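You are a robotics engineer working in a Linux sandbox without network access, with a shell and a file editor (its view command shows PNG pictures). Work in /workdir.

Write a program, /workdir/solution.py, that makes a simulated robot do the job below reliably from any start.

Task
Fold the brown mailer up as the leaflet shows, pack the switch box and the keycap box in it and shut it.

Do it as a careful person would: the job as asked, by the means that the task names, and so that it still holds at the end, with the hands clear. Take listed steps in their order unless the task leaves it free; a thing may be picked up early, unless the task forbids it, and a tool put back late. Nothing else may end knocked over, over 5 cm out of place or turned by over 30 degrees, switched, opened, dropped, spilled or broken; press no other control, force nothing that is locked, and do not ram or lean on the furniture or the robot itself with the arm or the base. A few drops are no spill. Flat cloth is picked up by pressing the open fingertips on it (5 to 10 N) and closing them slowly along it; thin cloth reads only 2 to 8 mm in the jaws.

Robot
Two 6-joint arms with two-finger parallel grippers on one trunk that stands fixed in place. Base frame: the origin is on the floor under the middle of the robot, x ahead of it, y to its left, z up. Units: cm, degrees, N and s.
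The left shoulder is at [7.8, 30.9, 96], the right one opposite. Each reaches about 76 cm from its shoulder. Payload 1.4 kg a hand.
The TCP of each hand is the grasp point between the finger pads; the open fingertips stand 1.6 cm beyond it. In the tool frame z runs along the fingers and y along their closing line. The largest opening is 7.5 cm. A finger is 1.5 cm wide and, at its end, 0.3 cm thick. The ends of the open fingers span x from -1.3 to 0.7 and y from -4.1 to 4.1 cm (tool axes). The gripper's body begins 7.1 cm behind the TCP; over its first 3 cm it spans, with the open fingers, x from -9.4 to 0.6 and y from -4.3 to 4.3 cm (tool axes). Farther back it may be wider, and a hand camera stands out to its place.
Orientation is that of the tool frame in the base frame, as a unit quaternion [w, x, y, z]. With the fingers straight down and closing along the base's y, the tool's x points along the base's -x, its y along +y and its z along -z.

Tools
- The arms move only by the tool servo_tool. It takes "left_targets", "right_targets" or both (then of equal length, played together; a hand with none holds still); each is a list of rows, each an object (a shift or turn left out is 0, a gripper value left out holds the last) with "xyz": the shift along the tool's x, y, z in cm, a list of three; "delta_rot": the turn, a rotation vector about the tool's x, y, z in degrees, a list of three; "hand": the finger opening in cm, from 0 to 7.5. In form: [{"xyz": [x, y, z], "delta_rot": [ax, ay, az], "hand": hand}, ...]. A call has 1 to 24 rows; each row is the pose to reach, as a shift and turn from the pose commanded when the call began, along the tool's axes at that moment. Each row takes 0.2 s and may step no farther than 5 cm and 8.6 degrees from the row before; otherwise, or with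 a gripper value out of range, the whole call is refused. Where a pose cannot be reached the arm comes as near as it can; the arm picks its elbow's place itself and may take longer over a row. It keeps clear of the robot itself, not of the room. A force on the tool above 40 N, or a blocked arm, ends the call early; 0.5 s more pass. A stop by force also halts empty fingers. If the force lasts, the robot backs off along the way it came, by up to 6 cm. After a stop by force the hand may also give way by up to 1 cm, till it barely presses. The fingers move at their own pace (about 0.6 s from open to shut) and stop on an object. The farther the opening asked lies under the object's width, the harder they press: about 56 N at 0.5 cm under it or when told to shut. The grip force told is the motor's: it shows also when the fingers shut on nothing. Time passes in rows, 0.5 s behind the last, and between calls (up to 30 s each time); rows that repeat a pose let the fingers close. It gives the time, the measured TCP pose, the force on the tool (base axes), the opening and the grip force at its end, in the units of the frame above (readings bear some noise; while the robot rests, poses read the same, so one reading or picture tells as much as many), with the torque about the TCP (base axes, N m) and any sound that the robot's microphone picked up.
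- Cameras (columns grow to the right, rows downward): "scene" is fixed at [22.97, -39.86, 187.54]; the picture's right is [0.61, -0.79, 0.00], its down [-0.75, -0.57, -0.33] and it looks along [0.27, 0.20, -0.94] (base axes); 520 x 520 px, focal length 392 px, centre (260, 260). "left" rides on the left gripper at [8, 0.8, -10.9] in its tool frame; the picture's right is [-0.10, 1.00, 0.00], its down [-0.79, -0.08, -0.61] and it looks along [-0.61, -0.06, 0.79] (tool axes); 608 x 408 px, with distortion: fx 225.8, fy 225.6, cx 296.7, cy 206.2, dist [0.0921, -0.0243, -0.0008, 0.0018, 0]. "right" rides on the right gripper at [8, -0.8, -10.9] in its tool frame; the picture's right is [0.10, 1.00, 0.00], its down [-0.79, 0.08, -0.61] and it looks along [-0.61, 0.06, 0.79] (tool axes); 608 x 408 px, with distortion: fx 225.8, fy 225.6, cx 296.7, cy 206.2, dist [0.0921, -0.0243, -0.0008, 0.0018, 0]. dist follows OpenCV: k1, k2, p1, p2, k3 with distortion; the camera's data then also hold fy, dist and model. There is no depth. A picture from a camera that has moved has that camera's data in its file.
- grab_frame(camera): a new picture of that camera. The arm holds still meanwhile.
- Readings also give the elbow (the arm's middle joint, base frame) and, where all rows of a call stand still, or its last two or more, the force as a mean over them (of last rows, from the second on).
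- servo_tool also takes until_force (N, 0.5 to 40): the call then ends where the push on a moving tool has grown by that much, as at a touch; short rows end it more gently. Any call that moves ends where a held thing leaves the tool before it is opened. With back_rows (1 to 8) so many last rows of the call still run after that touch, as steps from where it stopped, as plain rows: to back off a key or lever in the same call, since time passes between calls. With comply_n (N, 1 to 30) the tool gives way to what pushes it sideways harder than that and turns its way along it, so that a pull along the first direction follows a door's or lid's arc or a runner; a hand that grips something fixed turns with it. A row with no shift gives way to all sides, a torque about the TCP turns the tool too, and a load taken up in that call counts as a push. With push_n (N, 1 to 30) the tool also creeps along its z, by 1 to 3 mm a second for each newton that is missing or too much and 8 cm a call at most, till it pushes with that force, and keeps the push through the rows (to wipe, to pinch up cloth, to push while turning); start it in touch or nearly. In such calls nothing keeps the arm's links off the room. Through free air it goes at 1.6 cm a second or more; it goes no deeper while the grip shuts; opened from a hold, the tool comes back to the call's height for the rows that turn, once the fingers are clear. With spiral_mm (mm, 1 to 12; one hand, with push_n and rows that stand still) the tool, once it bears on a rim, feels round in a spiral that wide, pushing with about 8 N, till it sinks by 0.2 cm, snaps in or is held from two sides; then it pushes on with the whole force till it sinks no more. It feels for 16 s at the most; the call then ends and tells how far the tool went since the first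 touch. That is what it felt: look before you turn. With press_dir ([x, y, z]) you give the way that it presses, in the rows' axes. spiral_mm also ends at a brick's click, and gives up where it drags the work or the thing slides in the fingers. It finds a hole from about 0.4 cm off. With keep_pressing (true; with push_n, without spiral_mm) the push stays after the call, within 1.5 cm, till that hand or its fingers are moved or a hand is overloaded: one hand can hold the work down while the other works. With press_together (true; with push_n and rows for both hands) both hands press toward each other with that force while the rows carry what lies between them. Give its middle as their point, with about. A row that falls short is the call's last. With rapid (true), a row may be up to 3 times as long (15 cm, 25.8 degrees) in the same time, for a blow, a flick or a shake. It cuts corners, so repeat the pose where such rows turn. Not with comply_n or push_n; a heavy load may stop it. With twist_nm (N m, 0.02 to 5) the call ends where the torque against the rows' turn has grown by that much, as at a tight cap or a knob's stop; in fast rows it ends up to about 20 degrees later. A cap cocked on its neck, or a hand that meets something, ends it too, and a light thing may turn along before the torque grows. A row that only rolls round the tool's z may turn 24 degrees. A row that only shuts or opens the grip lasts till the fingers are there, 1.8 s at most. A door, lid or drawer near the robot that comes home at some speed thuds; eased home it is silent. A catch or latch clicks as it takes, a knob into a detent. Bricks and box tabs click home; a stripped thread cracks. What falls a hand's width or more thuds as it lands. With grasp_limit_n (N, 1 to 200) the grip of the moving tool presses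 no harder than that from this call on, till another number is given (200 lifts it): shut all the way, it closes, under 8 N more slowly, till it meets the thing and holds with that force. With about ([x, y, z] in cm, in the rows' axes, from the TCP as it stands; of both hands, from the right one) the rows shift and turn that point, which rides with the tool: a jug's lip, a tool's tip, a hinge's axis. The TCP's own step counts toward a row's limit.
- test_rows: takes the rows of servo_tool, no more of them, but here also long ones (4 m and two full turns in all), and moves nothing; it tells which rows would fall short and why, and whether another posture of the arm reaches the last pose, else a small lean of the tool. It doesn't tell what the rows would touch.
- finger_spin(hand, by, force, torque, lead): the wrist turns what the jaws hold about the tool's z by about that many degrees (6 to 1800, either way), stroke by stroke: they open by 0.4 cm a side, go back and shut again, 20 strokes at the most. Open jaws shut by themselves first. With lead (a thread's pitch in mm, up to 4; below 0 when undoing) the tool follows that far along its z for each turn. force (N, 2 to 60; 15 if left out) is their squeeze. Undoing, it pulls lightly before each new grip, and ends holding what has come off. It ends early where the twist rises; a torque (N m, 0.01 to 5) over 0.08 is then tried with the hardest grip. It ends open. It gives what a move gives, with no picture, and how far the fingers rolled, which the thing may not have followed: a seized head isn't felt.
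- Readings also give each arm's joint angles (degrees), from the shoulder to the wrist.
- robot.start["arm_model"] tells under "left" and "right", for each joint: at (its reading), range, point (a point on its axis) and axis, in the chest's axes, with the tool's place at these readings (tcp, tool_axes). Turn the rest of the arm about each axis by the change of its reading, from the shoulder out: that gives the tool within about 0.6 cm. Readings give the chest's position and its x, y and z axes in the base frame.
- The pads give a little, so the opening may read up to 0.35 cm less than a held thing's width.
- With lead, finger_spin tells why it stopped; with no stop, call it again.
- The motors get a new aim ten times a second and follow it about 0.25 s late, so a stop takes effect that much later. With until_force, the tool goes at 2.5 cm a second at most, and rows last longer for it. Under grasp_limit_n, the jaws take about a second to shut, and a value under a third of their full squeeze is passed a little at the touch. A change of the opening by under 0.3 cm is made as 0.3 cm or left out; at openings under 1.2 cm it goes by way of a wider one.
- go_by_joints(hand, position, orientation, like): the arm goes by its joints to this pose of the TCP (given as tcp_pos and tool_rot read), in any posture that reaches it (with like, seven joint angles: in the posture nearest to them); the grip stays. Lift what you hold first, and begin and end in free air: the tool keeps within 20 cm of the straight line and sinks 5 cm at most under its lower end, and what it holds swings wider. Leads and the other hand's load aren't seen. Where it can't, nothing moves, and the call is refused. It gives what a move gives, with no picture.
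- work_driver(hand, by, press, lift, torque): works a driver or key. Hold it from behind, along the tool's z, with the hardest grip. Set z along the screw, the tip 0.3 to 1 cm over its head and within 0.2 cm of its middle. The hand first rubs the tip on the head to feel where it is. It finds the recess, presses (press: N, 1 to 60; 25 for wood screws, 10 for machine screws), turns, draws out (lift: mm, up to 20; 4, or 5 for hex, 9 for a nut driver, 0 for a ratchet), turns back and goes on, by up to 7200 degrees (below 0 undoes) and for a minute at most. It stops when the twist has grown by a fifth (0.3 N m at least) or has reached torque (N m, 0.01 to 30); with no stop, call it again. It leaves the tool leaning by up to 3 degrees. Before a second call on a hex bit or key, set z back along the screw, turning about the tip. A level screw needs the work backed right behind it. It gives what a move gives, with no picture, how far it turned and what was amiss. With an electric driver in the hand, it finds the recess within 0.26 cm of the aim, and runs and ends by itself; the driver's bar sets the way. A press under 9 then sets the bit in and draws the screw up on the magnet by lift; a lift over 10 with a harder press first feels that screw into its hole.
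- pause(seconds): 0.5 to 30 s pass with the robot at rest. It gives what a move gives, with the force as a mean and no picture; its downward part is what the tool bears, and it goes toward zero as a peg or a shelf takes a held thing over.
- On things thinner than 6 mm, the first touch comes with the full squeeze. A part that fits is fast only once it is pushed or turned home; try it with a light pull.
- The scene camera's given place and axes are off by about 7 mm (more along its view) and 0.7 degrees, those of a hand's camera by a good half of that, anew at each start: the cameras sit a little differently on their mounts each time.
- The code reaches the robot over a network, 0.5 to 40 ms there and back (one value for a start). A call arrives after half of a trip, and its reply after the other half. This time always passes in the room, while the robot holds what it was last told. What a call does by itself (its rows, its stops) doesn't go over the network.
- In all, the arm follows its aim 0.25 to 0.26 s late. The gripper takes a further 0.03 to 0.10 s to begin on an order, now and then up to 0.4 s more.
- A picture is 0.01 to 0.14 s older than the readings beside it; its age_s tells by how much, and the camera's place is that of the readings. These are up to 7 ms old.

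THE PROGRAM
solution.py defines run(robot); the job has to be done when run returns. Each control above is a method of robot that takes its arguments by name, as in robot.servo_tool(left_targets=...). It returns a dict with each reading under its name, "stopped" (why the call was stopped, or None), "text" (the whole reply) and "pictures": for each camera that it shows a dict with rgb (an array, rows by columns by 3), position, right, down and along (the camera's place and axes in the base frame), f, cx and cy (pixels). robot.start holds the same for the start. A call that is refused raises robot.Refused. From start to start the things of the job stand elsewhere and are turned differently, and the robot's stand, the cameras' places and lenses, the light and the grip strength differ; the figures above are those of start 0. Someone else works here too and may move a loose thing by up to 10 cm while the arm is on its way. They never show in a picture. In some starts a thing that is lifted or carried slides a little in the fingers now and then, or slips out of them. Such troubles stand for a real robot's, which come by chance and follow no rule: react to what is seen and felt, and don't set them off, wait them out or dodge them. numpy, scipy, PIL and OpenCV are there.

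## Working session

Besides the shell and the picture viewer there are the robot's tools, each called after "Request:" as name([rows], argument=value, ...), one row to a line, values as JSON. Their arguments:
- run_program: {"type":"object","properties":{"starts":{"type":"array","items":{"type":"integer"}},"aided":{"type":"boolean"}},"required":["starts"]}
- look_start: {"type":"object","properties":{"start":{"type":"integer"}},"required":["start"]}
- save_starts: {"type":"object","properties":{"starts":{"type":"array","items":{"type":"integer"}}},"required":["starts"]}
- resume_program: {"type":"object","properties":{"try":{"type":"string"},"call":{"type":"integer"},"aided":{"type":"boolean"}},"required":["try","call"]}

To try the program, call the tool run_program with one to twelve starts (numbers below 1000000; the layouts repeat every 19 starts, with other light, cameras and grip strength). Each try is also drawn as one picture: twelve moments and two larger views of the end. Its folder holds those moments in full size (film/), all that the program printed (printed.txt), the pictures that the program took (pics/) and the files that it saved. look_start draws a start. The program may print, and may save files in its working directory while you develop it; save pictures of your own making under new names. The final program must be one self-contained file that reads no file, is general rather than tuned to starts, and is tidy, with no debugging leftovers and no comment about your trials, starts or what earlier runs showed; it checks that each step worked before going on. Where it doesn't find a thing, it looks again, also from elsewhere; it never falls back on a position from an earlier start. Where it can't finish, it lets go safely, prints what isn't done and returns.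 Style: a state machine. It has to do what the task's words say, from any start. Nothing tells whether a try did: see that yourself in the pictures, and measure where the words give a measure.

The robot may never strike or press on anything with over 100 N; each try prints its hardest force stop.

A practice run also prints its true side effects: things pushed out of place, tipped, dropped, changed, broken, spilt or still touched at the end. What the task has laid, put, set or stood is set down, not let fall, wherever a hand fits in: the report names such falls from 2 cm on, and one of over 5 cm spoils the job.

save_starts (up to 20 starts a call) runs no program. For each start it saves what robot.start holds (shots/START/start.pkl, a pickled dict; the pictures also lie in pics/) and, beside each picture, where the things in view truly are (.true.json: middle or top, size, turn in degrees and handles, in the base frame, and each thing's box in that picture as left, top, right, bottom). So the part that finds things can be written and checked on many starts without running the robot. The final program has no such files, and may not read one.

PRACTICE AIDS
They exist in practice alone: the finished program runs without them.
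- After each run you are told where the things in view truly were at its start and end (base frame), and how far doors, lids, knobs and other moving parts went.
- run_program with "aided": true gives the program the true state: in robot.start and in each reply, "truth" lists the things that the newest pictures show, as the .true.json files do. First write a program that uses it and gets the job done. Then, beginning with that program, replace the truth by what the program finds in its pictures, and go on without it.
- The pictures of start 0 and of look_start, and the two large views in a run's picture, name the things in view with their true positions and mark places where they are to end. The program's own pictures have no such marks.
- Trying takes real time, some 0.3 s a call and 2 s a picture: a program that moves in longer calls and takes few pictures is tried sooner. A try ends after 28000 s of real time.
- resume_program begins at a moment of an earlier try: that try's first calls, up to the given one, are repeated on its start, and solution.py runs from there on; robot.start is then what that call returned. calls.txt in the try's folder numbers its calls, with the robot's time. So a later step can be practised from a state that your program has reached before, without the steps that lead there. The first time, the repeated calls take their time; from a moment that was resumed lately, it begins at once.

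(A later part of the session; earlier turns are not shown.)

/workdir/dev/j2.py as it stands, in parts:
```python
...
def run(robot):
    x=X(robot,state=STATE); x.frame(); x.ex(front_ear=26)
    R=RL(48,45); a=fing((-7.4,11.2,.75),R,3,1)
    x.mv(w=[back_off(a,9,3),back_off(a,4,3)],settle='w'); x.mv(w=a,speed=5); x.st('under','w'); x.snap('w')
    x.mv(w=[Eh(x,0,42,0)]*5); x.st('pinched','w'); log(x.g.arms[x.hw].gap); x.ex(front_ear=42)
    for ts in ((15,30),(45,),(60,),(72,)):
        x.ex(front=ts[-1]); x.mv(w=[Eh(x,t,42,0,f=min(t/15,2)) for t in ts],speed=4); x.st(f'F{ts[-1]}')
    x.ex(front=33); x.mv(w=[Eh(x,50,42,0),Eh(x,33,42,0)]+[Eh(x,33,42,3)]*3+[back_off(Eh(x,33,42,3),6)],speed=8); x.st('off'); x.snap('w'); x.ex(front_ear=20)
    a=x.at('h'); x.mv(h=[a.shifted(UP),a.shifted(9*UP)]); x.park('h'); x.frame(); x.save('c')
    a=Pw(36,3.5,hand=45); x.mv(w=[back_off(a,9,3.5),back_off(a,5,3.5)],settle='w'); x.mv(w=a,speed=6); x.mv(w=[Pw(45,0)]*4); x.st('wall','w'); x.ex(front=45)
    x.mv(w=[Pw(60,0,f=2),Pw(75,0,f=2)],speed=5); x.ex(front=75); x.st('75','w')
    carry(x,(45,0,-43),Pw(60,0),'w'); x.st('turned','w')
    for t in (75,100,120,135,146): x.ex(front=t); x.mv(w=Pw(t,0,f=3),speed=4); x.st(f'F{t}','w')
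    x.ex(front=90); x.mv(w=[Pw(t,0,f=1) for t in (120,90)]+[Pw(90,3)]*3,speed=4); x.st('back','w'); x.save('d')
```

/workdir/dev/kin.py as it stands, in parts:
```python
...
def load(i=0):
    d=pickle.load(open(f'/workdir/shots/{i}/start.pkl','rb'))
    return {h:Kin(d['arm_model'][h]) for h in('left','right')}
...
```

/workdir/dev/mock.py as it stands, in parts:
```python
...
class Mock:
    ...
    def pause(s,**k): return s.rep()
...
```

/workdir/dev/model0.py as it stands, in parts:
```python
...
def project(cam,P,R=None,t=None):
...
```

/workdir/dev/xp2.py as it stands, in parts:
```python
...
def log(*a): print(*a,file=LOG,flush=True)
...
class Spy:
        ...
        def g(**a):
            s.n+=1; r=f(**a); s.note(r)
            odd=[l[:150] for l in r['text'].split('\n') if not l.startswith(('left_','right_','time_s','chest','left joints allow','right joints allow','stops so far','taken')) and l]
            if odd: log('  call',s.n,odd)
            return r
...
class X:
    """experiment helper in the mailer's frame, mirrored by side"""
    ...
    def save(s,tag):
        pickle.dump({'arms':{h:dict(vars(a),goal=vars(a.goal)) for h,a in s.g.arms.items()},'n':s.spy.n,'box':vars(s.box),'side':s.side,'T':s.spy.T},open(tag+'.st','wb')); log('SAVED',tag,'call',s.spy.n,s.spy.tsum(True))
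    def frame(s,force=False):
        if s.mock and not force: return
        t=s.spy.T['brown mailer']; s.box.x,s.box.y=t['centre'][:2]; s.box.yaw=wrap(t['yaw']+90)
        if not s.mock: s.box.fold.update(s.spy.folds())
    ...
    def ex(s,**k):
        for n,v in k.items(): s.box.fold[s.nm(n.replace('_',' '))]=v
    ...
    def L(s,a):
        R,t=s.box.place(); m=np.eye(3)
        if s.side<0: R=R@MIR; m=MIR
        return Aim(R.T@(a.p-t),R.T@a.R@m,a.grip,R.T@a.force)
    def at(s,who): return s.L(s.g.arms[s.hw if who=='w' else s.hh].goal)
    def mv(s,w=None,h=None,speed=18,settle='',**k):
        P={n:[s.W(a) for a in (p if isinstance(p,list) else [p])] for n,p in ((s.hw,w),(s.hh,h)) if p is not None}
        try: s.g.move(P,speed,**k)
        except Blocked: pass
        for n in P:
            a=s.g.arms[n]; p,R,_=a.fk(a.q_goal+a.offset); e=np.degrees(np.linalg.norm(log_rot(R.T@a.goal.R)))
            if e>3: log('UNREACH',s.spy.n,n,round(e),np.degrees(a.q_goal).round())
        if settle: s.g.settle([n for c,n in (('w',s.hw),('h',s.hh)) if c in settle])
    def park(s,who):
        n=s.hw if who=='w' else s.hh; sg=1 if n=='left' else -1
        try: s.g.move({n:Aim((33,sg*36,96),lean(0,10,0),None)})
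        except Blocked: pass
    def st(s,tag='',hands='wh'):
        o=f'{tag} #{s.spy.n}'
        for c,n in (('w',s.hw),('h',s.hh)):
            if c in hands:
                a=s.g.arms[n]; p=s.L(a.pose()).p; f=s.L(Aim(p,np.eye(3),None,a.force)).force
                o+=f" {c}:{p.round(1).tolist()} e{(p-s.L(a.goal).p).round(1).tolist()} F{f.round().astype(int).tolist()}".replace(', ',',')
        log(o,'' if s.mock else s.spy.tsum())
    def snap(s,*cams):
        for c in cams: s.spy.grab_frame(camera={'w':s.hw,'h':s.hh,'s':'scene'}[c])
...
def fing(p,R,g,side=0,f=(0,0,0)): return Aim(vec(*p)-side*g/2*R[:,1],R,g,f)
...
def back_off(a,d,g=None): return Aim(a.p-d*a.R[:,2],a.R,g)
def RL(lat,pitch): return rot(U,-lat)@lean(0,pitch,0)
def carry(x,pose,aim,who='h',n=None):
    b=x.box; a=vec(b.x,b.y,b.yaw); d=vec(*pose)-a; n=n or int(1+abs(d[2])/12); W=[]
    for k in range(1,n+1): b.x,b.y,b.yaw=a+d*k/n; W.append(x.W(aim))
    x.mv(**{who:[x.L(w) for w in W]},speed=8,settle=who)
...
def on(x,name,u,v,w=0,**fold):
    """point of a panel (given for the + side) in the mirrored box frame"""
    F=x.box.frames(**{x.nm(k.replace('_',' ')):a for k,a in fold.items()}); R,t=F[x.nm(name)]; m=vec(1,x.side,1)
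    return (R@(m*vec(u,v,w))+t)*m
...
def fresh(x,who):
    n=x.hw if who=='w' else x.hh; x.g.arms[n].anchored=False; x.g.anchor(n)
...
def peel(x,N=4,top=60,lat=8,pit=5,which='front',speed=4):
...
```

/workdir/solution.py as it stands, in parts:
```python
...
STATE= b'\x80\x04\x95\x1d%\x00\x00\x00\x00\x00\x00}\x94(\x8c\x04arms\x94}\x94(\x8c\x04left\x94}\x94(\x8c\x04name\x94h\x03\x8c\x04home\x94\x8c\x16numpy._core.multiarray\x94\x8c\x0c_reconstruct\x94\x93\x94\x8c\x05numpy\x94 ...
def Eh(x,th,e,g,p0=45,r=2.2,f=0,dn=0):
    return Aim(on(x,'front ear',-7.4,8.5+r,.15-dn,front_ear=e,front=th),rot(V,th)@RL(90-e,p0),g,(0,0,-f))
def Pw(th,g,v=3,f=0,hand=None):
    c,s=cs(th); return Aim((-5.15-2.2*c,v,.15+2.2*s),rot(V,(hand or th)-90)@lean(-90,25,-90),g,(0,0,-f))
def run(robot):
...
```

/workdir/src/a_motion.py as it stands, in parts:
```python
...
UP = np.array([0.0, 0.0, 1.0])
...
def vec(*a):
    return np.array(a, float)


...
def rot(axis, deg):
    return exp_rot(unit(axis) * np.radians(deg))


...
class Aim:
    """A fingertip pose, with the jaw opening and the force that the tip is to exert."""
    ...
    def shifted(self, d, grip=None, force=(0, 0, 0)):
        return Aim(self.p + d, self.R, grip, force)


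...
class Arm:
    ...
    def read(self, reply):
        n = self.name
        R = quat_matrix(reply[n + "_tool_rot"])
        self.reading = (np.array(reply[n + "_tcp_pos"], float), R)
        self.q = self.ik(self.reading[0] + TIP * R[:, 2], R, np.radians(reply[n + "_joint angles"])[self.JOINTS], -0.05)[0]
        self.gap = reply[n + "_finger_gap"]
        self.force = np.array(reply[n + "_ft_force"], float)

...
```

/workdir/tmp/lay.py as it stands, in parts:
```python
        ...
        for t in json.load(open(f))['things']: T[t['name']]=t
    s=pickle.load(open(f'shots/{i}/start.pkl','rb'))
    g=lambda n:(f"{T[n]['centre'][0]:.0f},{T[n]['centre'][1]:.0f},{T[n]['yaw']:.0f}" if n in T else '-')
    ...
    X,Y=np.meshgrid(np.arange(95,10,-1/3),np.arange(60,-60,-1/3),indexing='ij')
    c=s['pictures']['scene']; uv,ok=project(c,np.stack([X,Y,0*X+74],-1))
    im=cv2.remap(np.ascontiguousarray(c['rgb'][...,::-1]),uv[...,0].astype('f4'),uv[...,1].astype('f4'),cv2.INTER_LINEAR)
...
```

Request:
resume_program(try="054_start18", call=18, aided=true)

```text
start 18: the program ran to its end; ended at 70 s after 28 calls; force stops 0; side effects: none; picture: runs/055_start18/film.png
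truly, at the start (base frame, cm): brown mailer middle [46.7, -5.1, 74.1], turned -65.0 degrees; switch box middle [43.2, 23.0, 74.8], turned 169.0 degrees; brown mailer inside top [47.1, -4.9, 74.3], turned -65.0 degrees; keycap box middle [44.4, -28.8, 74.8], turned -149.0 degrees; screen spray middle [44.0, 45.6, 79.5], turned -90.0 degrees; air blower middle [43.5, 52.3, 79.8], turned -90.0 degrees; red lens brush middle [43.0, 58.8, 78.8], turned -90.0 degrees; putty pot middle [52.5, 48.3, 76.9], turned -90.0 degrees; folded teal t-shirt middle [56.4, -52.6, 76.9], turned -89.0 degrees; lens fluid bottle middle [53.0, 55.3, 77.4], turned -90.0 degrees; folded black t-shirt middle [58.1, -52.1, 74.9], turned -91.0 degrees; cleaning caddy middle [53.3, 52.8, 75.2], turned -90.0 degrees; brown mailer left inner wall middle [39.2, 11.3, 74.1], turned to -0.0 degrees (shut 90.0, open 0.0); brown mailer left wall top middle [40.5, 8.5, 74.1], turned to -0.0 degrees (shut 90.0, open 0.0); brown mailer right front ear middle [44.1, -18.2, 74.1], turned to -0.0 degrees (shut 90.0, open 0.0)
truly, at the end (base frame, cm): brown mailer middle [47.4, -3.9, 74.2], turned -59.0 degrees; switch box middle [43.2, 23.0, 74.8], turned 169.0 degrees; brown mailer inside top [47.7, -3.7, 74.3], turned -59.0 degrees; keycap box middle [44.4, -28.8, 74.8], turned -149.0 degrees; brown mailer left front ear middle [35.1, 1.3, 74.2], turned to 0.1 degrees (shut 90.0, open 0.0); brown mailer left outer wall middle [41.4, 6.2, 74.2], turned to 0.1 degrees (shut 90.0, open 0.0); brown mailer front wall middle [40.5, -8.0, 74.2], turned to 0.0 degrees (shut 90.0, open 0.0); brown mailer left wall top middle [39.8, 9.0, 74.2], turned to -0.0 degrees (shut 90.0, open 0.0); brown mailer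 left inner wall middle [38.2, 11.7, 74.2], turned to -0.0 degrees (shut 90.0, open 0.0); brown mailer left back ear middle [48.7, 9.4, 74.2], turned to 0.0 degrees (shut 90.0, open 0.0); brown mailer back wall middle [54.3, 0.2, 74.2], turned to -0.0 degrees (shut 90.0, open 0.0); brown mailer right outer wall middle [53.4, -14.0, 74.2], turned to 0.1 degrees (shut 90.0, open 0.0); brown mailer left lid wing middle [56.1, 12.7, 74.2], turned to 0.0 degrees (shut 90.0, open 0.0); brown mailer lid middle [61.1, 4.2, 74.1], turned to -0.0 degrees (shut 90.0, open 0.0); brown mailer right back ear middle [59.7, -9.1, 74.2], turned to 0.0 degrees (shut 90.0, open 0.0); brown mailer right wall top middle [55.0, -16.8, 74.2], turned to -0.0 degrees (shut 90.0, open 0.0)
truly, parts that move: brown mailer left inner wall turns from 90 (shut) to 0 (open) degrees: -0 at the start, -0 to -0 on the way, -0 at the end; brown mailer left wall top turns from 90 (shut) to 0 (open) degrees: -0 at the start, -0 to -0 on the way, -0 at the end; brown mailer right front ear turns from 90 (shut) to 0 (open) degrees: -0 at the start, -0 to 59.2 on the way, 12.4 at the end; brown mailer front wall turns from 90 (shut) to 0 (open) degrees: 0 at the start, 0 to 0.1 on the way, 0 at the end; brown mailer left front ear turns from 90 (shut) to 0 (open) degrees: -0 at the start, -0 to 0.1 on the way, 0.1 at the end; brown mailer left outer wall turns from 90 (shut) to 0 (open) degrees: -0 at the start, -0 to 0.1 on the way, 0.1 at the end; brown mailer back wall turns from 90 (shut) to 0 (open) degrees: -0 at the start, -0 to -0 on the way, -0 at the end; brown mailer left back ear turns from 90 (shut) to 0 (open) degrees: 0 at the start, 0 to 0 on the way, 0 at the end
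```

```bash
cd /workdir; dev/see 2 2
```

```text
under #23 w:[-7.4,12.4,1.3] e[0.0,2.2,-0.5] F[-6,5,3] M47.2,-4.3,0.1 29
pinched #25 w:[-6.9,10.6,1.5] e[0.5,0.4,-0.2] F[-1,0,2] M47.2,-4.1,0.1 31 fe-=12
0.0
F30 #26 w:[-6.7,10.4,1.9] e[-0.3,0.2,-0.6] F[-4,-2,2] h:[-2.7,-3.6,0.1] e[0.3,-0.6,-0.2] F[0,-1,15] M47.2,-4.1,0.1 31
F45 #27 w:[-5.8,10.5,2.1] e[-0.1,0.4,-0.7] F[-6,-2,1] h:[-2.7,-3.6,0.1] e[0.3,-0.6,-0.2] F[0,0,15] M47.2,-4.1,0.1 31
F60 #28 w:[-4.9,10.6,2.2] e[0.1,0.4,-0.7] F[-10,-4,2] h:[-2.7,-3.6,0.1] e[0.3,-0.6,-0.2] F[0,-1,15] M47.2,-4.1,0.1 31
UNREACH 29 right 8 [ 6. 76. 38. 81. 63. 19.]
F72 #29 w:[-4.6,10.5,1.8] e[-0.1,0.3,-0.9] F[-8,-3,1] h:[-2.7,-3.6,0.1] e[0.3,-0.6,-0.2] F[0,-1,14] M47.2,-4.1,0.1 31
off #30 w:[-8.3,13.3,7.3] e[-0.0,-0.0,-0.0] F[3,1,-3] h:[-2.7,-3.6,0.1] e[0.3,-0.6,-0.2] F[1,-1,16] M47.2,-4.1,0.1 31
SAVED c call 33 M47.2,-4.1,0.2 31 fe-=12
wall #38 w:[-6.5,3.1,1.7] e[0.2,0.1,0.0] F[-1,1,-2] M47.4,-3.9,0.2 31
75 #39 w:[-6.5,3.0,1.6] e[-0.8,0.0,-0.7] F[-6,-1,2] M47.4,-3.9,0.2 31
turned #40 w:[-6.3,3.0,2.1] e[-0.0,-0.0,0.0] F[3,8,2] M47.4,-3.9,0.2 31
F75 #41 w:[-5.8,4.2,1.1] e[-0.1,1.2,-1.2] F[-1,-1,-2] M47.4,-3.9,0.2 31
F100 #42 w:[-4.6,4.0,1.3] e[0.2,1.0,-1.0] F[-3,7,1] M47.4,-3.9,0.2 31
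F120 #43 w:[-3.6,3.9,0.9] e[0.4,0.9,-1.1] F[-4,7,3] M47.4,-3.9,0.2 31
F135 #44 w:[-3.1,3.7,0.5] e[0.5,0.7,-1.2] F[-4,4,2] M47.4,-3.9,0.2 31
F146 #45 w:[-3.0,3.5,0.3] e[0.3,0.5,-1.1] F[-4,4,3] M47.4,-3.9,0.2 31
back #46 w:[-5.2,3.3,2.1] e[-0.0,0.3,-0.3] F[-1,-2,0] M47.4,-3.9,0.2 31
SAVED d call 46 M47.4,-3.9,0.2 31 fe-=12
```

```bash
cd /workdir; python3 - <<'E'
s=open('dev/j2.py').read()
s=s.replace("R=RL(48,45); a=fing((-7.4,11.2,.75),R,3,1)","R=RL(46,40); a=fing((-7.4,11.2,.75),R,3.5,1)")
s=s.replace("x.mv(w=[back_off(a,9,3),back_off(a,4,3)],settle='w')","x.mv(w=[a.shifted(vec(0,4,6),3.5),a.shifted(vec(0,3.5,.2))],settle='w')")
s=s.replace("for ts in ((15,30),(45,),(60,),(72,))","for ts in ((15,30),(45,),(58,),(68,))").replace("p0=45","p0=42")
open('dev/j2.py','w').write(s)
E
dev/mk j2 runs/054_start18/b.st
```

```text
CLOSE 23 {rf:fe-: 0.9}|under #23|CLOSE 25 {r:table: 0.8}|pinched #25|0.0|F30 #26|F45 #27|F58 #28|CLOSE 29 {r:ik: -7.1}|UNREACH 29 right 7 [ 6. 76. 39. 81. 61. 16.]|F68 #29|off #30|CLOSE 40 {rf:F: 0.4}|wall #40|75 #41|CLOSE 42 {rf:fe-: 0.5}|turned #45|CLOSE 46 {rf:F: 0.4}|F75 #46|F100 #47|F120 #48|F135 #49|CLOSE 50 {r:table: 0.8}|F146 #50|back #51|
```

Request:
resume_program(try="054_start18", call=18, aided=true)

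```text
start 18: the program ran to its end; ended at 71 s after 31 calls; force stops 0; side effects: mailer front is still touched; picture: runs/056_start18/film.png
truly, at the start (base frame, cm): brown mailer middle [46.7, -5.1, 74.1], turned -65.0 degrees; switch box middle [43.2, 23.0, 74.8], turned 169.0 degrees; brown mailer inside top [47.1, -4.9, 74.3], turned -65.0 degrees; keycap box middle [44.4, -28.8, 74.8], turned -149.0 degrees; screen spray middle [44.0, 45.6, 79.5], turned -90.0 degrees; air blower middle [43.5, 52.3, 79.8], turned -90.0 degrees; red lens brush middle [43.0, 58.8, 78.8], turned -90.0 degrees; putty pot middle [52.5, 48.3, 76.9], turned -90.0 degrees; folded teal t-shirt middle [56.4, -52.6, 76.9], turned -89.0 degrees; lens fluid bottle middle [53.0, 55.3, 77.4], turned -90.0 degrees; folded black t-shirt middle [58.1, -52.1, 74.9], turned -91.0 degrees; cleaning caddy middle [53.3, 52.8, 75.2], turned -90.0 degrees; brown mailer left inner wall middle [39.2, 11.3, 74.1], turned to -0.0 degrees (shut 90.0, open 0.0); brown mailer left wall top middle [40.5, 8.5, 74.1], turned to -0.0 degrees (shut 90.0, open 0.0); brown mailer right front ear middle [44.1, -18.2, 74.1], turned to -0.0 degrees (shut 90.0, open 0.0)
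truly, at the end (base frame, cm): brown mailer middle [46.0, 0.5, 74.2], turned -132.0 degrees; switch box middle [43.2, 23.0, 74.8], turned 169.0 degrees; brown mailer inside top [46.3, 0.3, 74.3], turned -132.0 degrees; keycap box middle [44.0, -29.0, 74.8], turned -146.0 degrees; brown mailer front wall middle [41.6, 4.5, 76.9], turned to 75.2 degrees (shut 90.0, open 0.0); brown mailer right front ear middle [34.6, -3.6, 76.9], turned to 6.1 degrees (shut 90.0, open 0.0); brown mailer right outer wall middle [38.1, -8.2, 74.2], turned to -0.0 degrees (shut 90.0, open 0.0); brown mailer right wall top middle [35.9, -10.5, 74.2], turned to 1.2 degrees (shut 90.0, open 0.0); brown mailer back wall middle [52.0, -4.9, 74.2], turned to 0.0 degrees (shut 90.0, open 0.0); brown mailer right inner wall middle [33.8, -12.9, 74.3], turned to 1.2 degrees (shut 90.0, open 0.0); brown mailer right back ear middle [44.6, -12.7, 74.2], turned to 0.5 degrees (shut 90.0, open 0.0); brown mailer left front ear middle [48.9, 12.5, 76.8], turned to -1.1 degrees (shut 90.0, open 0.0); brown mailer left outer wall middle [53.9, 9.2, 74.2], turned to 0.4 degrees (shut 90.0, open 0.0); brown mailer left back ear middle [59.1, 3.2, 74.2], turned to 1.3 degrees (shut 90.0, open 0.0); brown mailer left wall top middle [56.1, 11.6, 74.2], turned to 0.9 degrees (shut 90.0, open 0.0); brown mailer lid middle [57.8, -10.2, 74.2], turned to -0.0 degrees (shut 90.0, open 0.0)
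truly, parts that move: brown mailer left inner wall turns from 90 (shut) to 0 (open) degrees: -0 at the start, -0 to -0 on the way, -0 at the end; brown mailer left wall top turns from 90 (shut) to 0 (open) degrees: -0 at the start, -0 to 0.9 on the way, 0.9 at the end; brown mailer right front ear turns from 90 (shut) to 0 (open) degrees: -0 at the start, -4.3 to 43.3 on the way, 6.1 at the end; brown mailer front wall turns from 90 (shut) to 0 (open) degrees: 0 at the start, 0 to 140 on the way, 75.2 at the end; brown mailer left front ear turns from 90 (shut) to 0 (open) degrees: 0 at the start, -4.9 to 0 on the way, -1.1 at the end; brown mailer left outer wall turns from 90 (shut) to 0 (open) degrees: 0 at the start, 0 to 1.7 on the way, 0.4 at the end; brown mailer back wall turns from 90 (shut) to 0 (open) degrees: -0 at the start, -0 to 2.8 on the way, 0 at the end; brown mailer right outer wall turns from 90 (shut) to 0 (open) degrees: 0 at the start, -7.1 to 0.5 on the way, -0 at the end
```

```bash
cd /workdir; dev/see 2 2
```

```text
under #23 w:[-7.5,10.1,1.7] e[-0.1,0.1,-0.3] F[2,3,-3] M46.7,-5.1,0.1 25 fe-=27
pinched #25 w:[-7.5,10.5,1.5] e[-0.1,0.3,-0.1] F[0,1,3] M46.8,-5.1,0.1 25 fe-=43
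0.2
F30 #26 w:[-6.4,10.4,2.3] e[-0.0,0.2,-0.3] F[-5,-1,3] h:[-3.2,-3.4,0.1] e[-0.2,-0.4,-0.2] F[0,0,15] M46.8,-5.1,0.1 25 F=29
F45 #27 w:[-5.8,10.3,2.4] e[-0.1,0.2,-0.3] F[-10,-4,4] h:[-3.1,-3.4,0.1] e[-0.1,-0.4,-0.2] F[0,0,15] M46.8,-5.1,0.1 25 F=45
F58 #28 w:[-5.3,10.2,2.5] e[-0.2,0.1,-0.4] F[-9,-2,1] h:[-3.2,-3.4,0.1] e[-0.2,-0.4,-0.2] F[1,0,14] M46.8,-5.1,0.1 25 F=57
UNREACH 29 right 7 [ 6. 76. 39. 81. 61. 16.]
F68 #29 w:[-5.3,10.2,2.4] e[-0.7,0.1,-0.3] F[-7,1,1] h:[-3.2,-3.4,0.1] e[-0.2,-0.4,-0.2] F[0,0,16] M46.7,-5.1,0.1 25 F=59
off #30 w:[-8.0,13.5,7.3] e[-0.1,0.0,-0.0] F[4,2,-2] h:[-3.2,-3.4,0.1] e[-0.2,-0.4,-0.2] F[0,0,15] M46.7,-5.1,0.1 25 F=28 fe-=27
SAVED c call 33 M46.7,-5.1,0.2 25 F=28 fe-=27
wall #39 w:[-6.2,3.2,1.9] e[0.5,0.2,0.2] F[-1,2,-3] M47.4,-4.8,0.3 24 t1 F=43
75 #40 w:[-5.2,3.1,2.4] e[0.5,0.1,0.2] F[-5,0,3] M47.4,-4.7,0.2 24 t1 F=73
turned #43 w:[-6.2,3.0,2.1] e[0.1,-0.0,0.1] F[3,4,2] M45.9,-0.4,0.2 -43 F=58
F75 #44 w:[-5.4,3.1,2.4] e[0.3,0.1,0.1] F[-1,-1,2] M45.8,-0.4,0.2 -43 F=73
F100 #45 w:[-4.1,3.1,2.6] e[0.6,0.1,0.2] F[0,2,5] M45.8,-0.4,0.2 -43 F=97
F120 #46 w:[-3.3,2.8,2.6] e[0.7,-0.2,0.5] F[2,0,4] M46.0,-0.2,0.4 -43 t2 F=118 fe-=17 i-=2 o+=2 o-=-7 t-=4
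F135 #47 w:[-2.9,2.5,1.8] e[0.7,-0.5,0.1] F[-2,4,4] M46.1,0.4,0.2 -42 F=132 fe-=2 o-=-1 t-=1
F146 #48 w:[-2.5,2.3,1.8] e[0.8,-0.7,0.5] F[-5,8,8] M46.3,0.6,0.4 -41 t3 B=3 F=140 fe+=-5 fe-=-4
back #49 w:[-5.2,2.8,2.4] e[-0.0,-0.2,0.1] F[0,-1,-2] M46.0,0.5,0.2 -42 B=0 F=75 fe+=-1 fe-=6
SAVED d call 49 M46.0,0.5,0.2 -42 F=75 fe-=6
```

```bash
cd /workdir; cat > dev/j3.py <<'E'
def Bh(x,th,g,e=None,p0=-30,r=2.8,f=0):
    e=np.interp(th,[0,45,80,120],[55,22,0,-15]) if e is None else e
    return Aim(on(x,'back ear',8.0,8.5+r,.15,back_ear=e,back=th),rot(V,-th)@RL(90-e,p0),g,(0,0,-f))
def run(robot):
    x=X(robot,state=STATE); x.frame(); x.ex(front=75,front_ear=6)
    a=x.at('w'); x.mv(w=[a.shifted(7*UP),Aim((0,18,12),RL(8,5),4.5)]); fresh(x,'w'); fresh(x,'h')
    RH=RL(-15,14); H=vec(1.5,-3,.35)
    x.mv(h=[Aim(H+12*UP,RH,0),Aim(H+1.5*UP,RH,0)],settle='h'); x.mv(h=[Aim(H,RH),Aim(H,RH,None,(0,0,-12))],speed=2); x.st('holding'); 
    peel(x,which='back',top=65); x.ex(back_ear=28); x.frame(); x.save('e')
    R=RL(42,-20); a=fing((8.0,11.2,.75),R,3.,1)
    x.mv(w=[a.shifted(vec(0,4,6),3),a.shifted(vec(0,3.5,.2))],settle='w'); x.mv(w=a,speed=5); x.st('under','w')
    x.ex(back_ear=55); x.mv(w=[Bh(x,0,2.5)],speed=5); x.mv(w=[Bh(x,0,0)]*4); x.st('pinched','w'); log(x.g.arms[x.hw].gap)
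    a=x.at('h'); x.mv(h=[a.shifted(UP),a.shifted(12*UP)]); x.park('h')
    for ts in ((15,30),(45,60),(75,90),(105,120),(135,),(146,)):
        x.ex(back=ts[-1],back_ear=np.interp(ts[-1],[0,45,80,120],[55,22,0,-15])); x.mv(w=[Bh(x,t,0,f=min(t/10,3)) for t in ts],speed=4); x.st(f'B{ts[-1]}','w')
    x.snap('s'); x.spy.pause(seconds=12); x.st('held','w')
    x.ex(back=85,back_ear=0); x.mv(w=[Bh(x,t,0,f=1) for t in (125,105,85)],speed=5); x.st('back','w')
    carry(x,(45,0,0),Bh(x,85,0),'w'); x.st('turned','w')
    x.mv(w=[Bh(x,85,3)]*3+[back_off(Bh(x,85,3),7)]); x.spy.shown={}; x.st('off','w'); x.save('f')
E
dev/mk j3 runs/056_start18/d.st
```

```text
holding #57|down #62|in #63|th10 #64|th30 #65|th50 #66|th65 #67|off #68|under #74|CLOSE 75 {r:table: 0.8}|pinched #76|0.0|CLOSE 79 {rB:L: 0.5, rB:T: 0.7, rB:w-: 0.2, rf:w-: 0.3}|B30 #79|CLOSE 80 {r:table: 0.6}|B60 #80|CLOSE 81 {r:table: -0.5}|B90 #81|B120 #82|B135 #83|B146 #84|held #86|CLOSE 87 {r:table: -0.5, rf:w-: 0.7}|back #87|turned #91|off #92|
```

```bash
cd /workdir; sed -i 's/p0=-30/p0=-32/; s/,8\.0,8\.5+r/,8.6,8.5+r/; s/fing((8\.0,11\.2/fing((8.6,11.2/' dev/j3.py; dev/mk j3 runs/056_start18/d.st
```

```text
holding #57|down #62|in #63|th10 #64|th30 #65|th50 #66|th65 #67|off #68|under #74|CLOSE 75 {r:table: 0.5}|pinched #76|0.0|CLOSE 79 {rB:L: 0.6, rB:T: 0.7, rB:w-: 0.2, rf:w-: 0.3}|B30 #79|B60 #80|CLOSE 81 {r:table: 0.5}|B90 #81|B120 #82|B135 #83|B146 #84|held #86|CLOSE 87 {r:table: 0.6, rf:w-: 0.4}|back #87|turned #91|off #92|
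```

Request:
resume_program(try="056_start18", call=49, aided=true)

```text
start 18: the program ran to its end; ended at 141 s after 42 calls; force stops 0; side effects: none; picture: runs/057_start18/film.png
truly, at the start (base frame, cm): brown mailer middle [46.7, -5.1, 74.1], turned -65.0 degrees; switch box middle [43.2, 23.0, 74.8], turned 169.0 degrees; brown mailer inside top [47.1, -4.9, 74.3], turned -65.0 degrees; keycap box middle [44.4, -28.8, 74.8], turned -149.0 degrees; screen spray middle [44.0, 45.6, 79.5], turned -90.0 degrees; air blower middle [43.5, 52.3, 79.8], turned -90.0 degrees; red lens brush middle [43.0, 58.8, 78.8], turned -90.0 degrees; putty pot middle [52.5, 48.3, 76.9], turned -90.0 degrees; folded teal t-shirt middle [56.4, -52.6, 76.9], turned -89.0 degrees; lens fluid bottle middle [53.0, 55.3, 77.4], turned -90.0 degrees; folded black t-shirt middle [58.1, -52.1, 74.9], turned -91.0 degrees; cleaning caddy middle [53.3, 52.8, 75.2], turned -90.0 degrees; brown mailer left inner wall middle [39.2, 11.3, 74.1], turned to -0.0 degrees (shut 90.0, open 0.0); brown mailer left wall top middle [40.5, 8.5, 74.1], turned to -0.0 degrees (shut 90.0, open 0.0); brown mailer right front ear middle [44.1, -18.2, 74.1], turned to -0.0 degrees (shut 90.0, open 0.0)
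truly, at the end (base frame, cm): brown mailer middle [48.9, 1.6, 74.1], turned -110.0 degrees; switch box middle [43.2, 23.0, 74.8], turned 169.0 degrees; brown mailer inside top [49.3, 1.5, 74.3], turned -110.0 degrees; keycap box middle [44.0, -29.0, 74.8], turned -146.0 degrees; brown mailer right lid wing middle [52.1, -10.0, 84.8], turned to 0.4 degrees (shut 90.0, open 0.0); brown mailer right back ear middle [50.7, -10.4, 76.8], turned to -3.5 degrees (shut 90.0, open 0.0); brown mailer right inner wall middle [42.7, -15.4, 74.3], turned to 0.9 degrees (shut 90.0, open 0.0); brown mailer right wall top middle [43.8, -12.5, 74.2], turned to 0.8 degrees (shut 90.0, open 0.0); brown mailer right outer wall middle [44.9, -9.4, 74.2], turned to 0.1 degrees (shut 90.0, open 0.0); brown mailer right front ear middle [39.8, -6.5, 76.8], turned to 6.3 degrees (shut 90.0, open 0.0); brown mailer lid middle [55.4, -0.7, 84.8], turned to 0.0 degrees (shut 90.0, open 0.0); brown mailer back wall middle [54.2, -0.3, 77.0], turned to 80.5 degrees (shut 90.0, open 0.0); brown mailer tuck flap middle [56.6, -1.2, 92.2], turned to 0.0 degrees (shut 90.0, open 0.0); brown mailer front wall middle [43.2, 3.7, 76.9], turned to 71.0 degrees (shut 90.0, open 0.0); screen spray middle [44.0, 45.6, 79.5], turned -90.0 degrees; brown mailer left lid wing middle [58.8, 8.5, 84.8], turned to 1.2 degrees (shut 90.0, open 0.0)
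truly, parts that move: brown mailer left inner wall turns from 90 (shut) to 0 (open) degrees: -0 at the start, -0 to 0.1 on the way, 0.1 at the end; brown mailer left wall top turns from 90 (shut) to 0 (open) degrees: -0 at the start, -0 to 0.9 on the way, 0.9 at the end; brown mailer right front ear turns from 90 (shut) to 0 (open) degrees: -0 at the start, -4.3 to 43.3 on the way, 6.3 at the end; brown mailer front wall turns from 90 (shut) to 0 (open) degrees: 0 at the start, 0 to 140 on the way, 71 at the end; brown mailer left front ear turns from 90 (shut) to 0 (open) degrees: 0 at the start, -4.9 to 0 on the way, -1.1 at the end; brown mailer left outer wall turns from 90 (shut) to 0 (open) degrees: 0 at the start, 0 to 1.7 on the way, 0.3 at the end; brown mailer back wall turns from 90 (shut) to 0 (open) degrees: -0 at the start, -0 to 138.8 on the way, 80.5 at the end; brown mailer right outer wall turns from 90 (shut) to 0 (open) degrees: 0 at the start, -7.1 to 1.4 on the way, 0.1 at the end
```

```bash
cd /workdir; dev/see 2 2
```

```text
holding #56 w:[-0.0,18.0,12.0] e[-0.0,0.0,-0.0] F[-1,0,0] h:[1.3,-3.1,0.0] e[-0.2,-0.1,-0.3] F[5,-2,14] M46.0,0.4,0.1 -42 F=72 fe-=6
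down #61 w:[7.4,12.0,0.2] e[0.1,0.2,-0.1] F[-1,-1,5] M46.0,0.4,0.1 -42
in #62 w:[7.5,10.9,0.3] e[0.2,-0.1,-0.0] F[1,2,1] M46.0,0.4,0.1 -42
th10 #63 w:[7.5,10.8,1.0] e[0.2,-0.2,-0.1] F[1,4,-3] M46.0,0.4,0.1 -42 be-=8
th30 #64 w:[7.5,10.4,2.6] e[0.2,-0.1,-0.1] F[3,1,-2] M46.0,0.4,0.1 -42 be-=28
th50 #65 w:[7.5,9.4,3.8] e[0.2,-0.0,-0.2] F[-1,4,1] M46.0,0.4,0.1 -42 be-=49
th65 #66 w:[7.5,8.6,4.4] e[0.2,0.1,-0.3] F[-3,8,2] M46.0,0.4,0.1 -42 be-=62
off #67 w:[7.6,9.2,8.8] e[0.3,-0.1,0.2] F[-2,1,0] M46.0,0.4,0.1 -42 be-=28
SAVED e call 68 M46.0,0.4,0.1 -42 be-=28 F=72 fe-=6
under #73 w:[8.6,10.1,1.8] e[0.0,-0.0,0.1] F[-2,4,2] M46.0,0.4,0.1 -42 be-=34
pinched #75 w:[8.7,10.4,2.3] e[0.1,0.3,-0.2] F[-3,3,1] M46.1,0.4,0.1 -42 be-=56
0.2
B30 #78 w:[7.1,11.1,3.0] e[-0.3,0.2,-0.2] F[3,-2,-1] M45.8,0.6,0.2 -42 t1 B=26 be-=34
B60 #79 w:[6.0,11.5,3.2] e[-0.3,0.3,-0.3] F[1,-4,-2] M45.4,0.6,0.2 -41 B=57 be-=15
B90 #80 w:[5.2,11.5,3.4] e[-0.1,0.2,-0.2] F[2,-1,1] M45.3,0.5,0.2 -39 B=88 be-=-0
B120 #81 w:[3.2,11.2,3.2] e[-0.9,0.0,-0.3] F[2,1,7] M45.3,1.1,0.1 -42 B=118 be-=-16
B135 #82 w:[2.4,11.1,2.8] e[-0.8,-0.1,-0.3] F[1,0,3] M45.4,1.1,0.1 -41 B=133
B146 #83 w:[2.0,10.5,3.2] e[-0.7,-0.7,0.5] F[1,1,9] M46.0,1.5,0.6 -40 t5 B=138 be+=-3 be-=-12
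held #85 w:[2.0,10.5,3.2] e[-0.7,-0.7,0.5] F[1,1,9] M46.0,1.5,0.6 -40 t5 be+=-8
back #86 w:[5.5,11.2,3.5] e[-0.1,-0.0,-0.1] F[-2,2,4] M46.1,0.7,0.2 -42 t1 B=85 be+=-1 be-=-2
turned #90 w:[5.7,11.2,3.7] e[0.2,-0.1,0.1] F[0,0,3] M48.8,1.6,0.4 -21 t2 be-=-23
off #91 w:[6.1,17.6,7.1] e[0.0,0.4,-0.1] F[-7,-2,1] M48.9,1.6,0.1 -20 B=80 be-=-4 F=71 fe-=6
SAVED f call 91 M48.9,1.6,0.1 -20 B=80 be-=-4 F=71 fe-=6
```

```bash
cd /workdir; grep -l 'tip' runs/0[12]*/log.txt; grep -h 'tip' runs/0[12]*/log.txt | cut -c1-170; grep -h -B5 dragged runs/0[12]*/log.txt | cut -c1-200; grep -h -A3 "def drag" runs/01[6-9]*/solution.py | cut -c1-100 | head -5
```

```text
runs/018_start18/log.txt
20 0 4 4 tip [-0.48  3.73 -0.03] blank [ 0.   1.9 -1. ] F [1.2 1.8 4.9] [-7.3 -7.5  4.8]
20 0 8 4 tip [ 0.05 -3.25  0.14] blank [-0.2 -2.2  1. ] F [-0.3 -1.   9. ] [4.  4.6 6. ]
20 0 8 1.5 tip [-0.35  1.82 -0.08] blank [-0.1  1.  -1. ] F [0.2 1.1 6.5] [-1.5 -5.7  7.4]
20 0 8 10 tip [-0.2  -3.77  0.14] blank [-0.3 -1.8  1. ] F [ 1.1 -0.1  9.9] [2.3 4.3 4.6]
20 7 8 4 tip [-0.3   1.89  0.14] blank [-0.1  1.2  0. ] F [1.1 0.2 9. ] [-6.3 -8.9  9.3]
8 0 8 4 tip [ 0.12 -2.96  0.1 ] blank [-0.1 -2.2  1. ] F [ 4.9  4.  10.4] [3.4 5.1 3.4]
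8 7 8 4 tip [-0.46  2.18  0.16] blank [-0.3  1.7 -1. ] F [4.5 2.4 9.9] [-7.4 -9.   4.6]
40 0 7 4 tip [-0.49 -3.97  0.12] blank [-0.5 -2.7  1. ] F [ 0.  -0.1  9.5] [2.7 3.8 2.8]
left [-0.12  0.64 -0.17]
right [-0.38  0.39 -0.17]
left [-0.1   0.53 -0.13]
right [-0.34  0.35 -0.14]
dragged #10 l:[ 1.67 11.49  6.6 ] e[-0.  -0.1  0.2] F[-0.  1. -2.] r:[-2.33 -7.98  6.77] e[-0.  -0.2  0.3] F[-0.  1. -2.] M41.3,-2.1,74.2 12 t0 
def drag(x,c,yaw,F=4):
    R0,c0=x.M; y0=np.degrees(np.arctan2(R0[1,0],R0[0,0])); c=vec(*c,74)
    RS={'left':lean(-50,25,-50),'right':lean(50,25,50)}; sg={'left':1,'right':-1}
    at=lambda h,s,z,f=0:Aim(c0+s*(c-c0)+rot(UP,y0+s*(yaw-y0))@vec(2,10*sg[h],z),RS[h],0,(0,0,-f))
```

```bash
cd /workdir; cat > tmp/col.py <<'E'
import json,glob,pickle,numpy as np,cv2,sys
sys.path.insert(0,'dev')
from model0 import *
np.set_printoptions(suppress=True,precision=2,linewidth=200)
for i in range(19):
    s=pickle.load(open(f'shots/{i}/start.pkl','rb'))
    if i==0: print({k:v for k,v in s['pictures']['left'].items() if k!='rgb'}, s['left_tool_rot'])
    o=f'{i:2d}'
    for h in ('left','right'):
        c=s['pictures'][h]; L=np.log(cv2.GaussianBlur(c['rgb'].astype('f4'),(0,0),1)+6); a=L[...,0]-L[...,1]; b=L[...,1]-L[...,2]; l=L[...,1]
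        X,Y=np.meshgrid(np.arange(33,72,.5),np.arange(-40,45,.5)); uv,ok=project(c,np.stack([X,Y,0*X+74],-1).reshape(-1,3)); ok&=(uv>0).all(1)&(uv[:,0]<607)&(uv[:,1]<407); u,v=uv[ok].astype(int).T
        F=np.c_[a[v,u],b[v,u],l[v,u]]; g=(np.abs(F[:,0]+F[:,1])<.3)&(np.abs(F[:,0])<.15)&(F[:,2]>4.4); t=np.median(F[g],0); G=F-t
        card=(G[:,0]>.1)&(G[:,0]<.4)&(G[:,1]>.15)&(G[:,1]<.6)&(G[:,2]>-.6); yel=(G[:,1]>.8)&(G[:,2]>-.4)&(G[:,0]<.5); pur=(G[:,1]<-.2)&(G[:,0]>.03)
        hand=np.percentile(l[330:400,260:350]-t[2],[50,90])
        m=lambda k:str(np.median(G[k],0)) if k.sum()>15 else '-'
        o+=f' |{h[0]} T{t} C{m(card)} Y{m(yel)} P{m(pur)} H{hand}'
    print(o.replace('  ',' '))
E
python3 tmp/col.py
```

```text
{'position': array([ 20.27,  44.  , 106.24]), 'right': array([0.09, 1.  , 0.  ]), 'down': array([ 0.8 , -0.08,  0.6 ]), 'along': array([ 0.6 , -0.05, -0.8 ]), 'f': 225.8, 'cx': 296.7, 'cy': 206.2, 'fy': 225.6, 'dist': array([ 0.09, -0.02, -0.  ,  0.  ,  0.  ]), 'model': 'radial', 'age_s': 0.074} [-0.007, -0.002, 1.0, 0.003]
 0 |l T[-0.  0.06 5.34] C[ 0.17 0.25 -0.01] Y[0.15 1.15 0.05] P- H[-1.21 -0.72] |r T[-0.02 0.06 5.28] C[ 0.17 0.25 -0.03] Y- P[ 0.18 -0.41 -0.57] H[-1.48 -0.97]
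 1 |l T[0.01 0.07 4.87] C[ 0.18 0.28 -0.08] Y[0.23 1.35 0.01] P[ 0.24 -0.6 -0.8 ] H[-1.13 -0.9 ] |r T[-0.02 0.07 4.95] C[ 0.18 0.28 -0.08] Y- P[ 0.18 -0.44 -0.53] H[-1.33 -0.93]
 2 |l T[0.03 0.03 5.25] C[ 0.17 0.26 -0.04] Y[0.08 1.09 0.15] P- H[-0.91 -0.57] |r T[0.01 0.02 4.99] C[ 0.17 0.26 -0.02] Y- P[ 0.19 -0.45 -0.54] H[-1.2 -0.93]
 3 |l T[-0.01 0.02 5.1 ] C[ 0.19 0.28 -0.2 ] Y[0.22 1.03 0.13] P[ 0.21 -0.48 -0.76] H[-1.4 -1.26] |r T[-0.01 0.03 5. ] C[ 0.19 0.27 -0.15] Y- P[ 0.23 -0.5 -0.76] H[-1.31 -0.98]
 4 |l T[0.02 0.08 4.89] C[ 0.18 0.27 -0.03] Y[ 0.24 1.43 -0. ] P- H[-1.04 -0.59] |r T[0.03 0.1 5.02] C[ 0.18 0.27 -0.05] Y[0.23 1.29 0.07] P[ 0.22 -0.49 -0.72] H[-1.08 -0.81]
 5 |l T[0.01 0.06 5.21] C[ 0.18 0.27 -0.17] Y[0.19 1.28 0.05] P[ 0.22 -0.53 -0.86] H[-1.48 -1.28] |r T[0.06 0.09 4.92] C[ 0.18 0.28 -0.21] Y- P[ 0.17 -0.38 -0.79] H[-1.67 -1.22]
 6 |l T[0.09 0.1 4.99] C[ 0.17 0.28 -0.06] Y[0.24 1.53 0. ] P- H[-1.07 -0.66] |r T[0.06 0.13 4.82] C[ 0.18 0.28 -0.04] Y[ 0.23 1.26 -0. ] P[ 0.21 -0.46 -0.68] H[-1.14 -0.9 ]
 7 |l T[-0.02 0.03 4.93] C[ 0.19 0.27 -0.08] Y[0.22 1.04 0.21] P[ 0.19 -0.45 -0.65] H[-0.94 -0.81] |r T[-0.  0.04 4.77] C[ 0.2  0.28 -0.21] Y[0.23 1.36 0.09] P[ 0.2 -0.46 -0.74] H[-1.2 -1.03]
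 8 |l T[-0.03 0.06 5. ] C[ 0.18 0.27 -0.03] Y- P- H[-1.01 -0.67] |r T[0.01 0.1 4.95] C[ 0.18 0.27 -0.04] Y[0.23 1.27 0.04] P[ 0.2 -0.44 -0.54] H[-1.23 -0.91]
 9 |l T[-0.05 0.02 5.03] C[ 0.18 0.27 -0.05] Y[0.19 1.22 0.23] P[ 0.18 -0.44 -0.65] H[-0.9 -0.7] |r T[-0.02 0.03 4.99] C[ 0.18 0.27 -0.1 ] Y[0.2 1.2 0.21] P[ 0.18 -0.41 -0.7 ] H[-1.01 -0.79]
10 |l T[-0.  -0.01 4.95] C[ 0.17 0.26 -0.01] Y[0.21 1.34 0.02] P- H[-0.99 -0.62] |r T[0.01 0.03 5.21] C[ 0.17 0.26 -0.02] Y[0.19 1.33 0.05] P[ 0.19 -0.46 -0.59] H[-1.12 -0.83]
11 |l T[0.03 0.07 5.03] C[ 0.17 0.27 -0.03] Y- P- H[-1.43 -0.79] |r T[0.03 0.06 5.1 ] C[ 0.17 0.27 -0.03] Y[0.21 1.33 0.01] P[ 0.2 -0.42 -0.69] H[-1.44 -1. ]
12 |l T[-0.05 -0.04 5.08] C[ 0.17 0.26 -0. ] Y- P- H[-0.97 -0.51] |r T[-0.01 -0.01 5.06] C[ 0.17 0.26 -0. ] Y- P[ 0.16 -0.36 -0.47] H[-1.19 -0.91]
13 |l T[0.02 0.04 5.11] C[ 0.18 0.28 -0.17] Y[0.21 1.3 0.05] P[ 0.19 -0.44 -0.68] H[-1.44 -1.29] |r T[0.05 0.07 5.1 ] C[ 0.18 0.28 -0.19] Y- P[ 0.17 -0.37 -0.54] H[-1.28 -1.04]
14 |l T[-0.02 0.02 5.21] C[ 0.17 0.27 -0.14] Y[0.2 1.11 0.03] P[ 0.22 -0.55 -1.19] H[-1.55 -1.05] |r T[-0.01 0.02 5.06] C[ 0.17 0.27 -0.17] Y[ 0.22 1.22 -0.05] P[ 0.21 -0.51 -0.72] H[-1.28 -1.05]
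15 |l T[0.01 0.02 4.93] C[ 0.18 0.27 -0.03] Y[0.22 1.32 0.2 ] P[ 0.2 -0.49 -0.59] H[-1.24 -1.02] |r T[0.05 0.05 4.84] C[ 0.19 0.27 -0.05] Y- P[ 0.19 -0.44 -0.49] H[-1.15 -0.92]
16 |l T[0.  0.08 5.07] C[ 0.17 0.27 -0.06] Y[0.17 0.99 0.12] P[ 0.22 -0.5 -0.72] H[-1.38 -1.2 ] |r T[0.02 0.09 5.03] C[ 0.18 0.28 -0.09] Y[0.19 1.18 0.05] P[ 0.2 -0.44 -0.66] H[-1.13 -0.95]
17 |l T[0.01 0.03 5.02] C[ 0.17 0.27 -0.07] Y[0.21 0.97 0.17] P[ 0.19 -0.47 -0.57] H[-1.16 -0.91] |r T[-0.02 0.03 4.99] C[ 0.18 0.27 -0.08] Y[0.22 1.15 0.19] P[ 0.18 -0.44 -0.57] H[-1.15 -0.86]
18 |l T[0.02 0.05 5.1 ] C[ 0.17 0.27 -0. ] Y[0.22 1.45 0.05] P- H[-1.05 -0.79] |r T[0.04 0.09 4.89] C[ 0.17 0.27 -0.01] Y- P[ 0.18 -0.43 -0.47] H[-1.25 -0.93]
```

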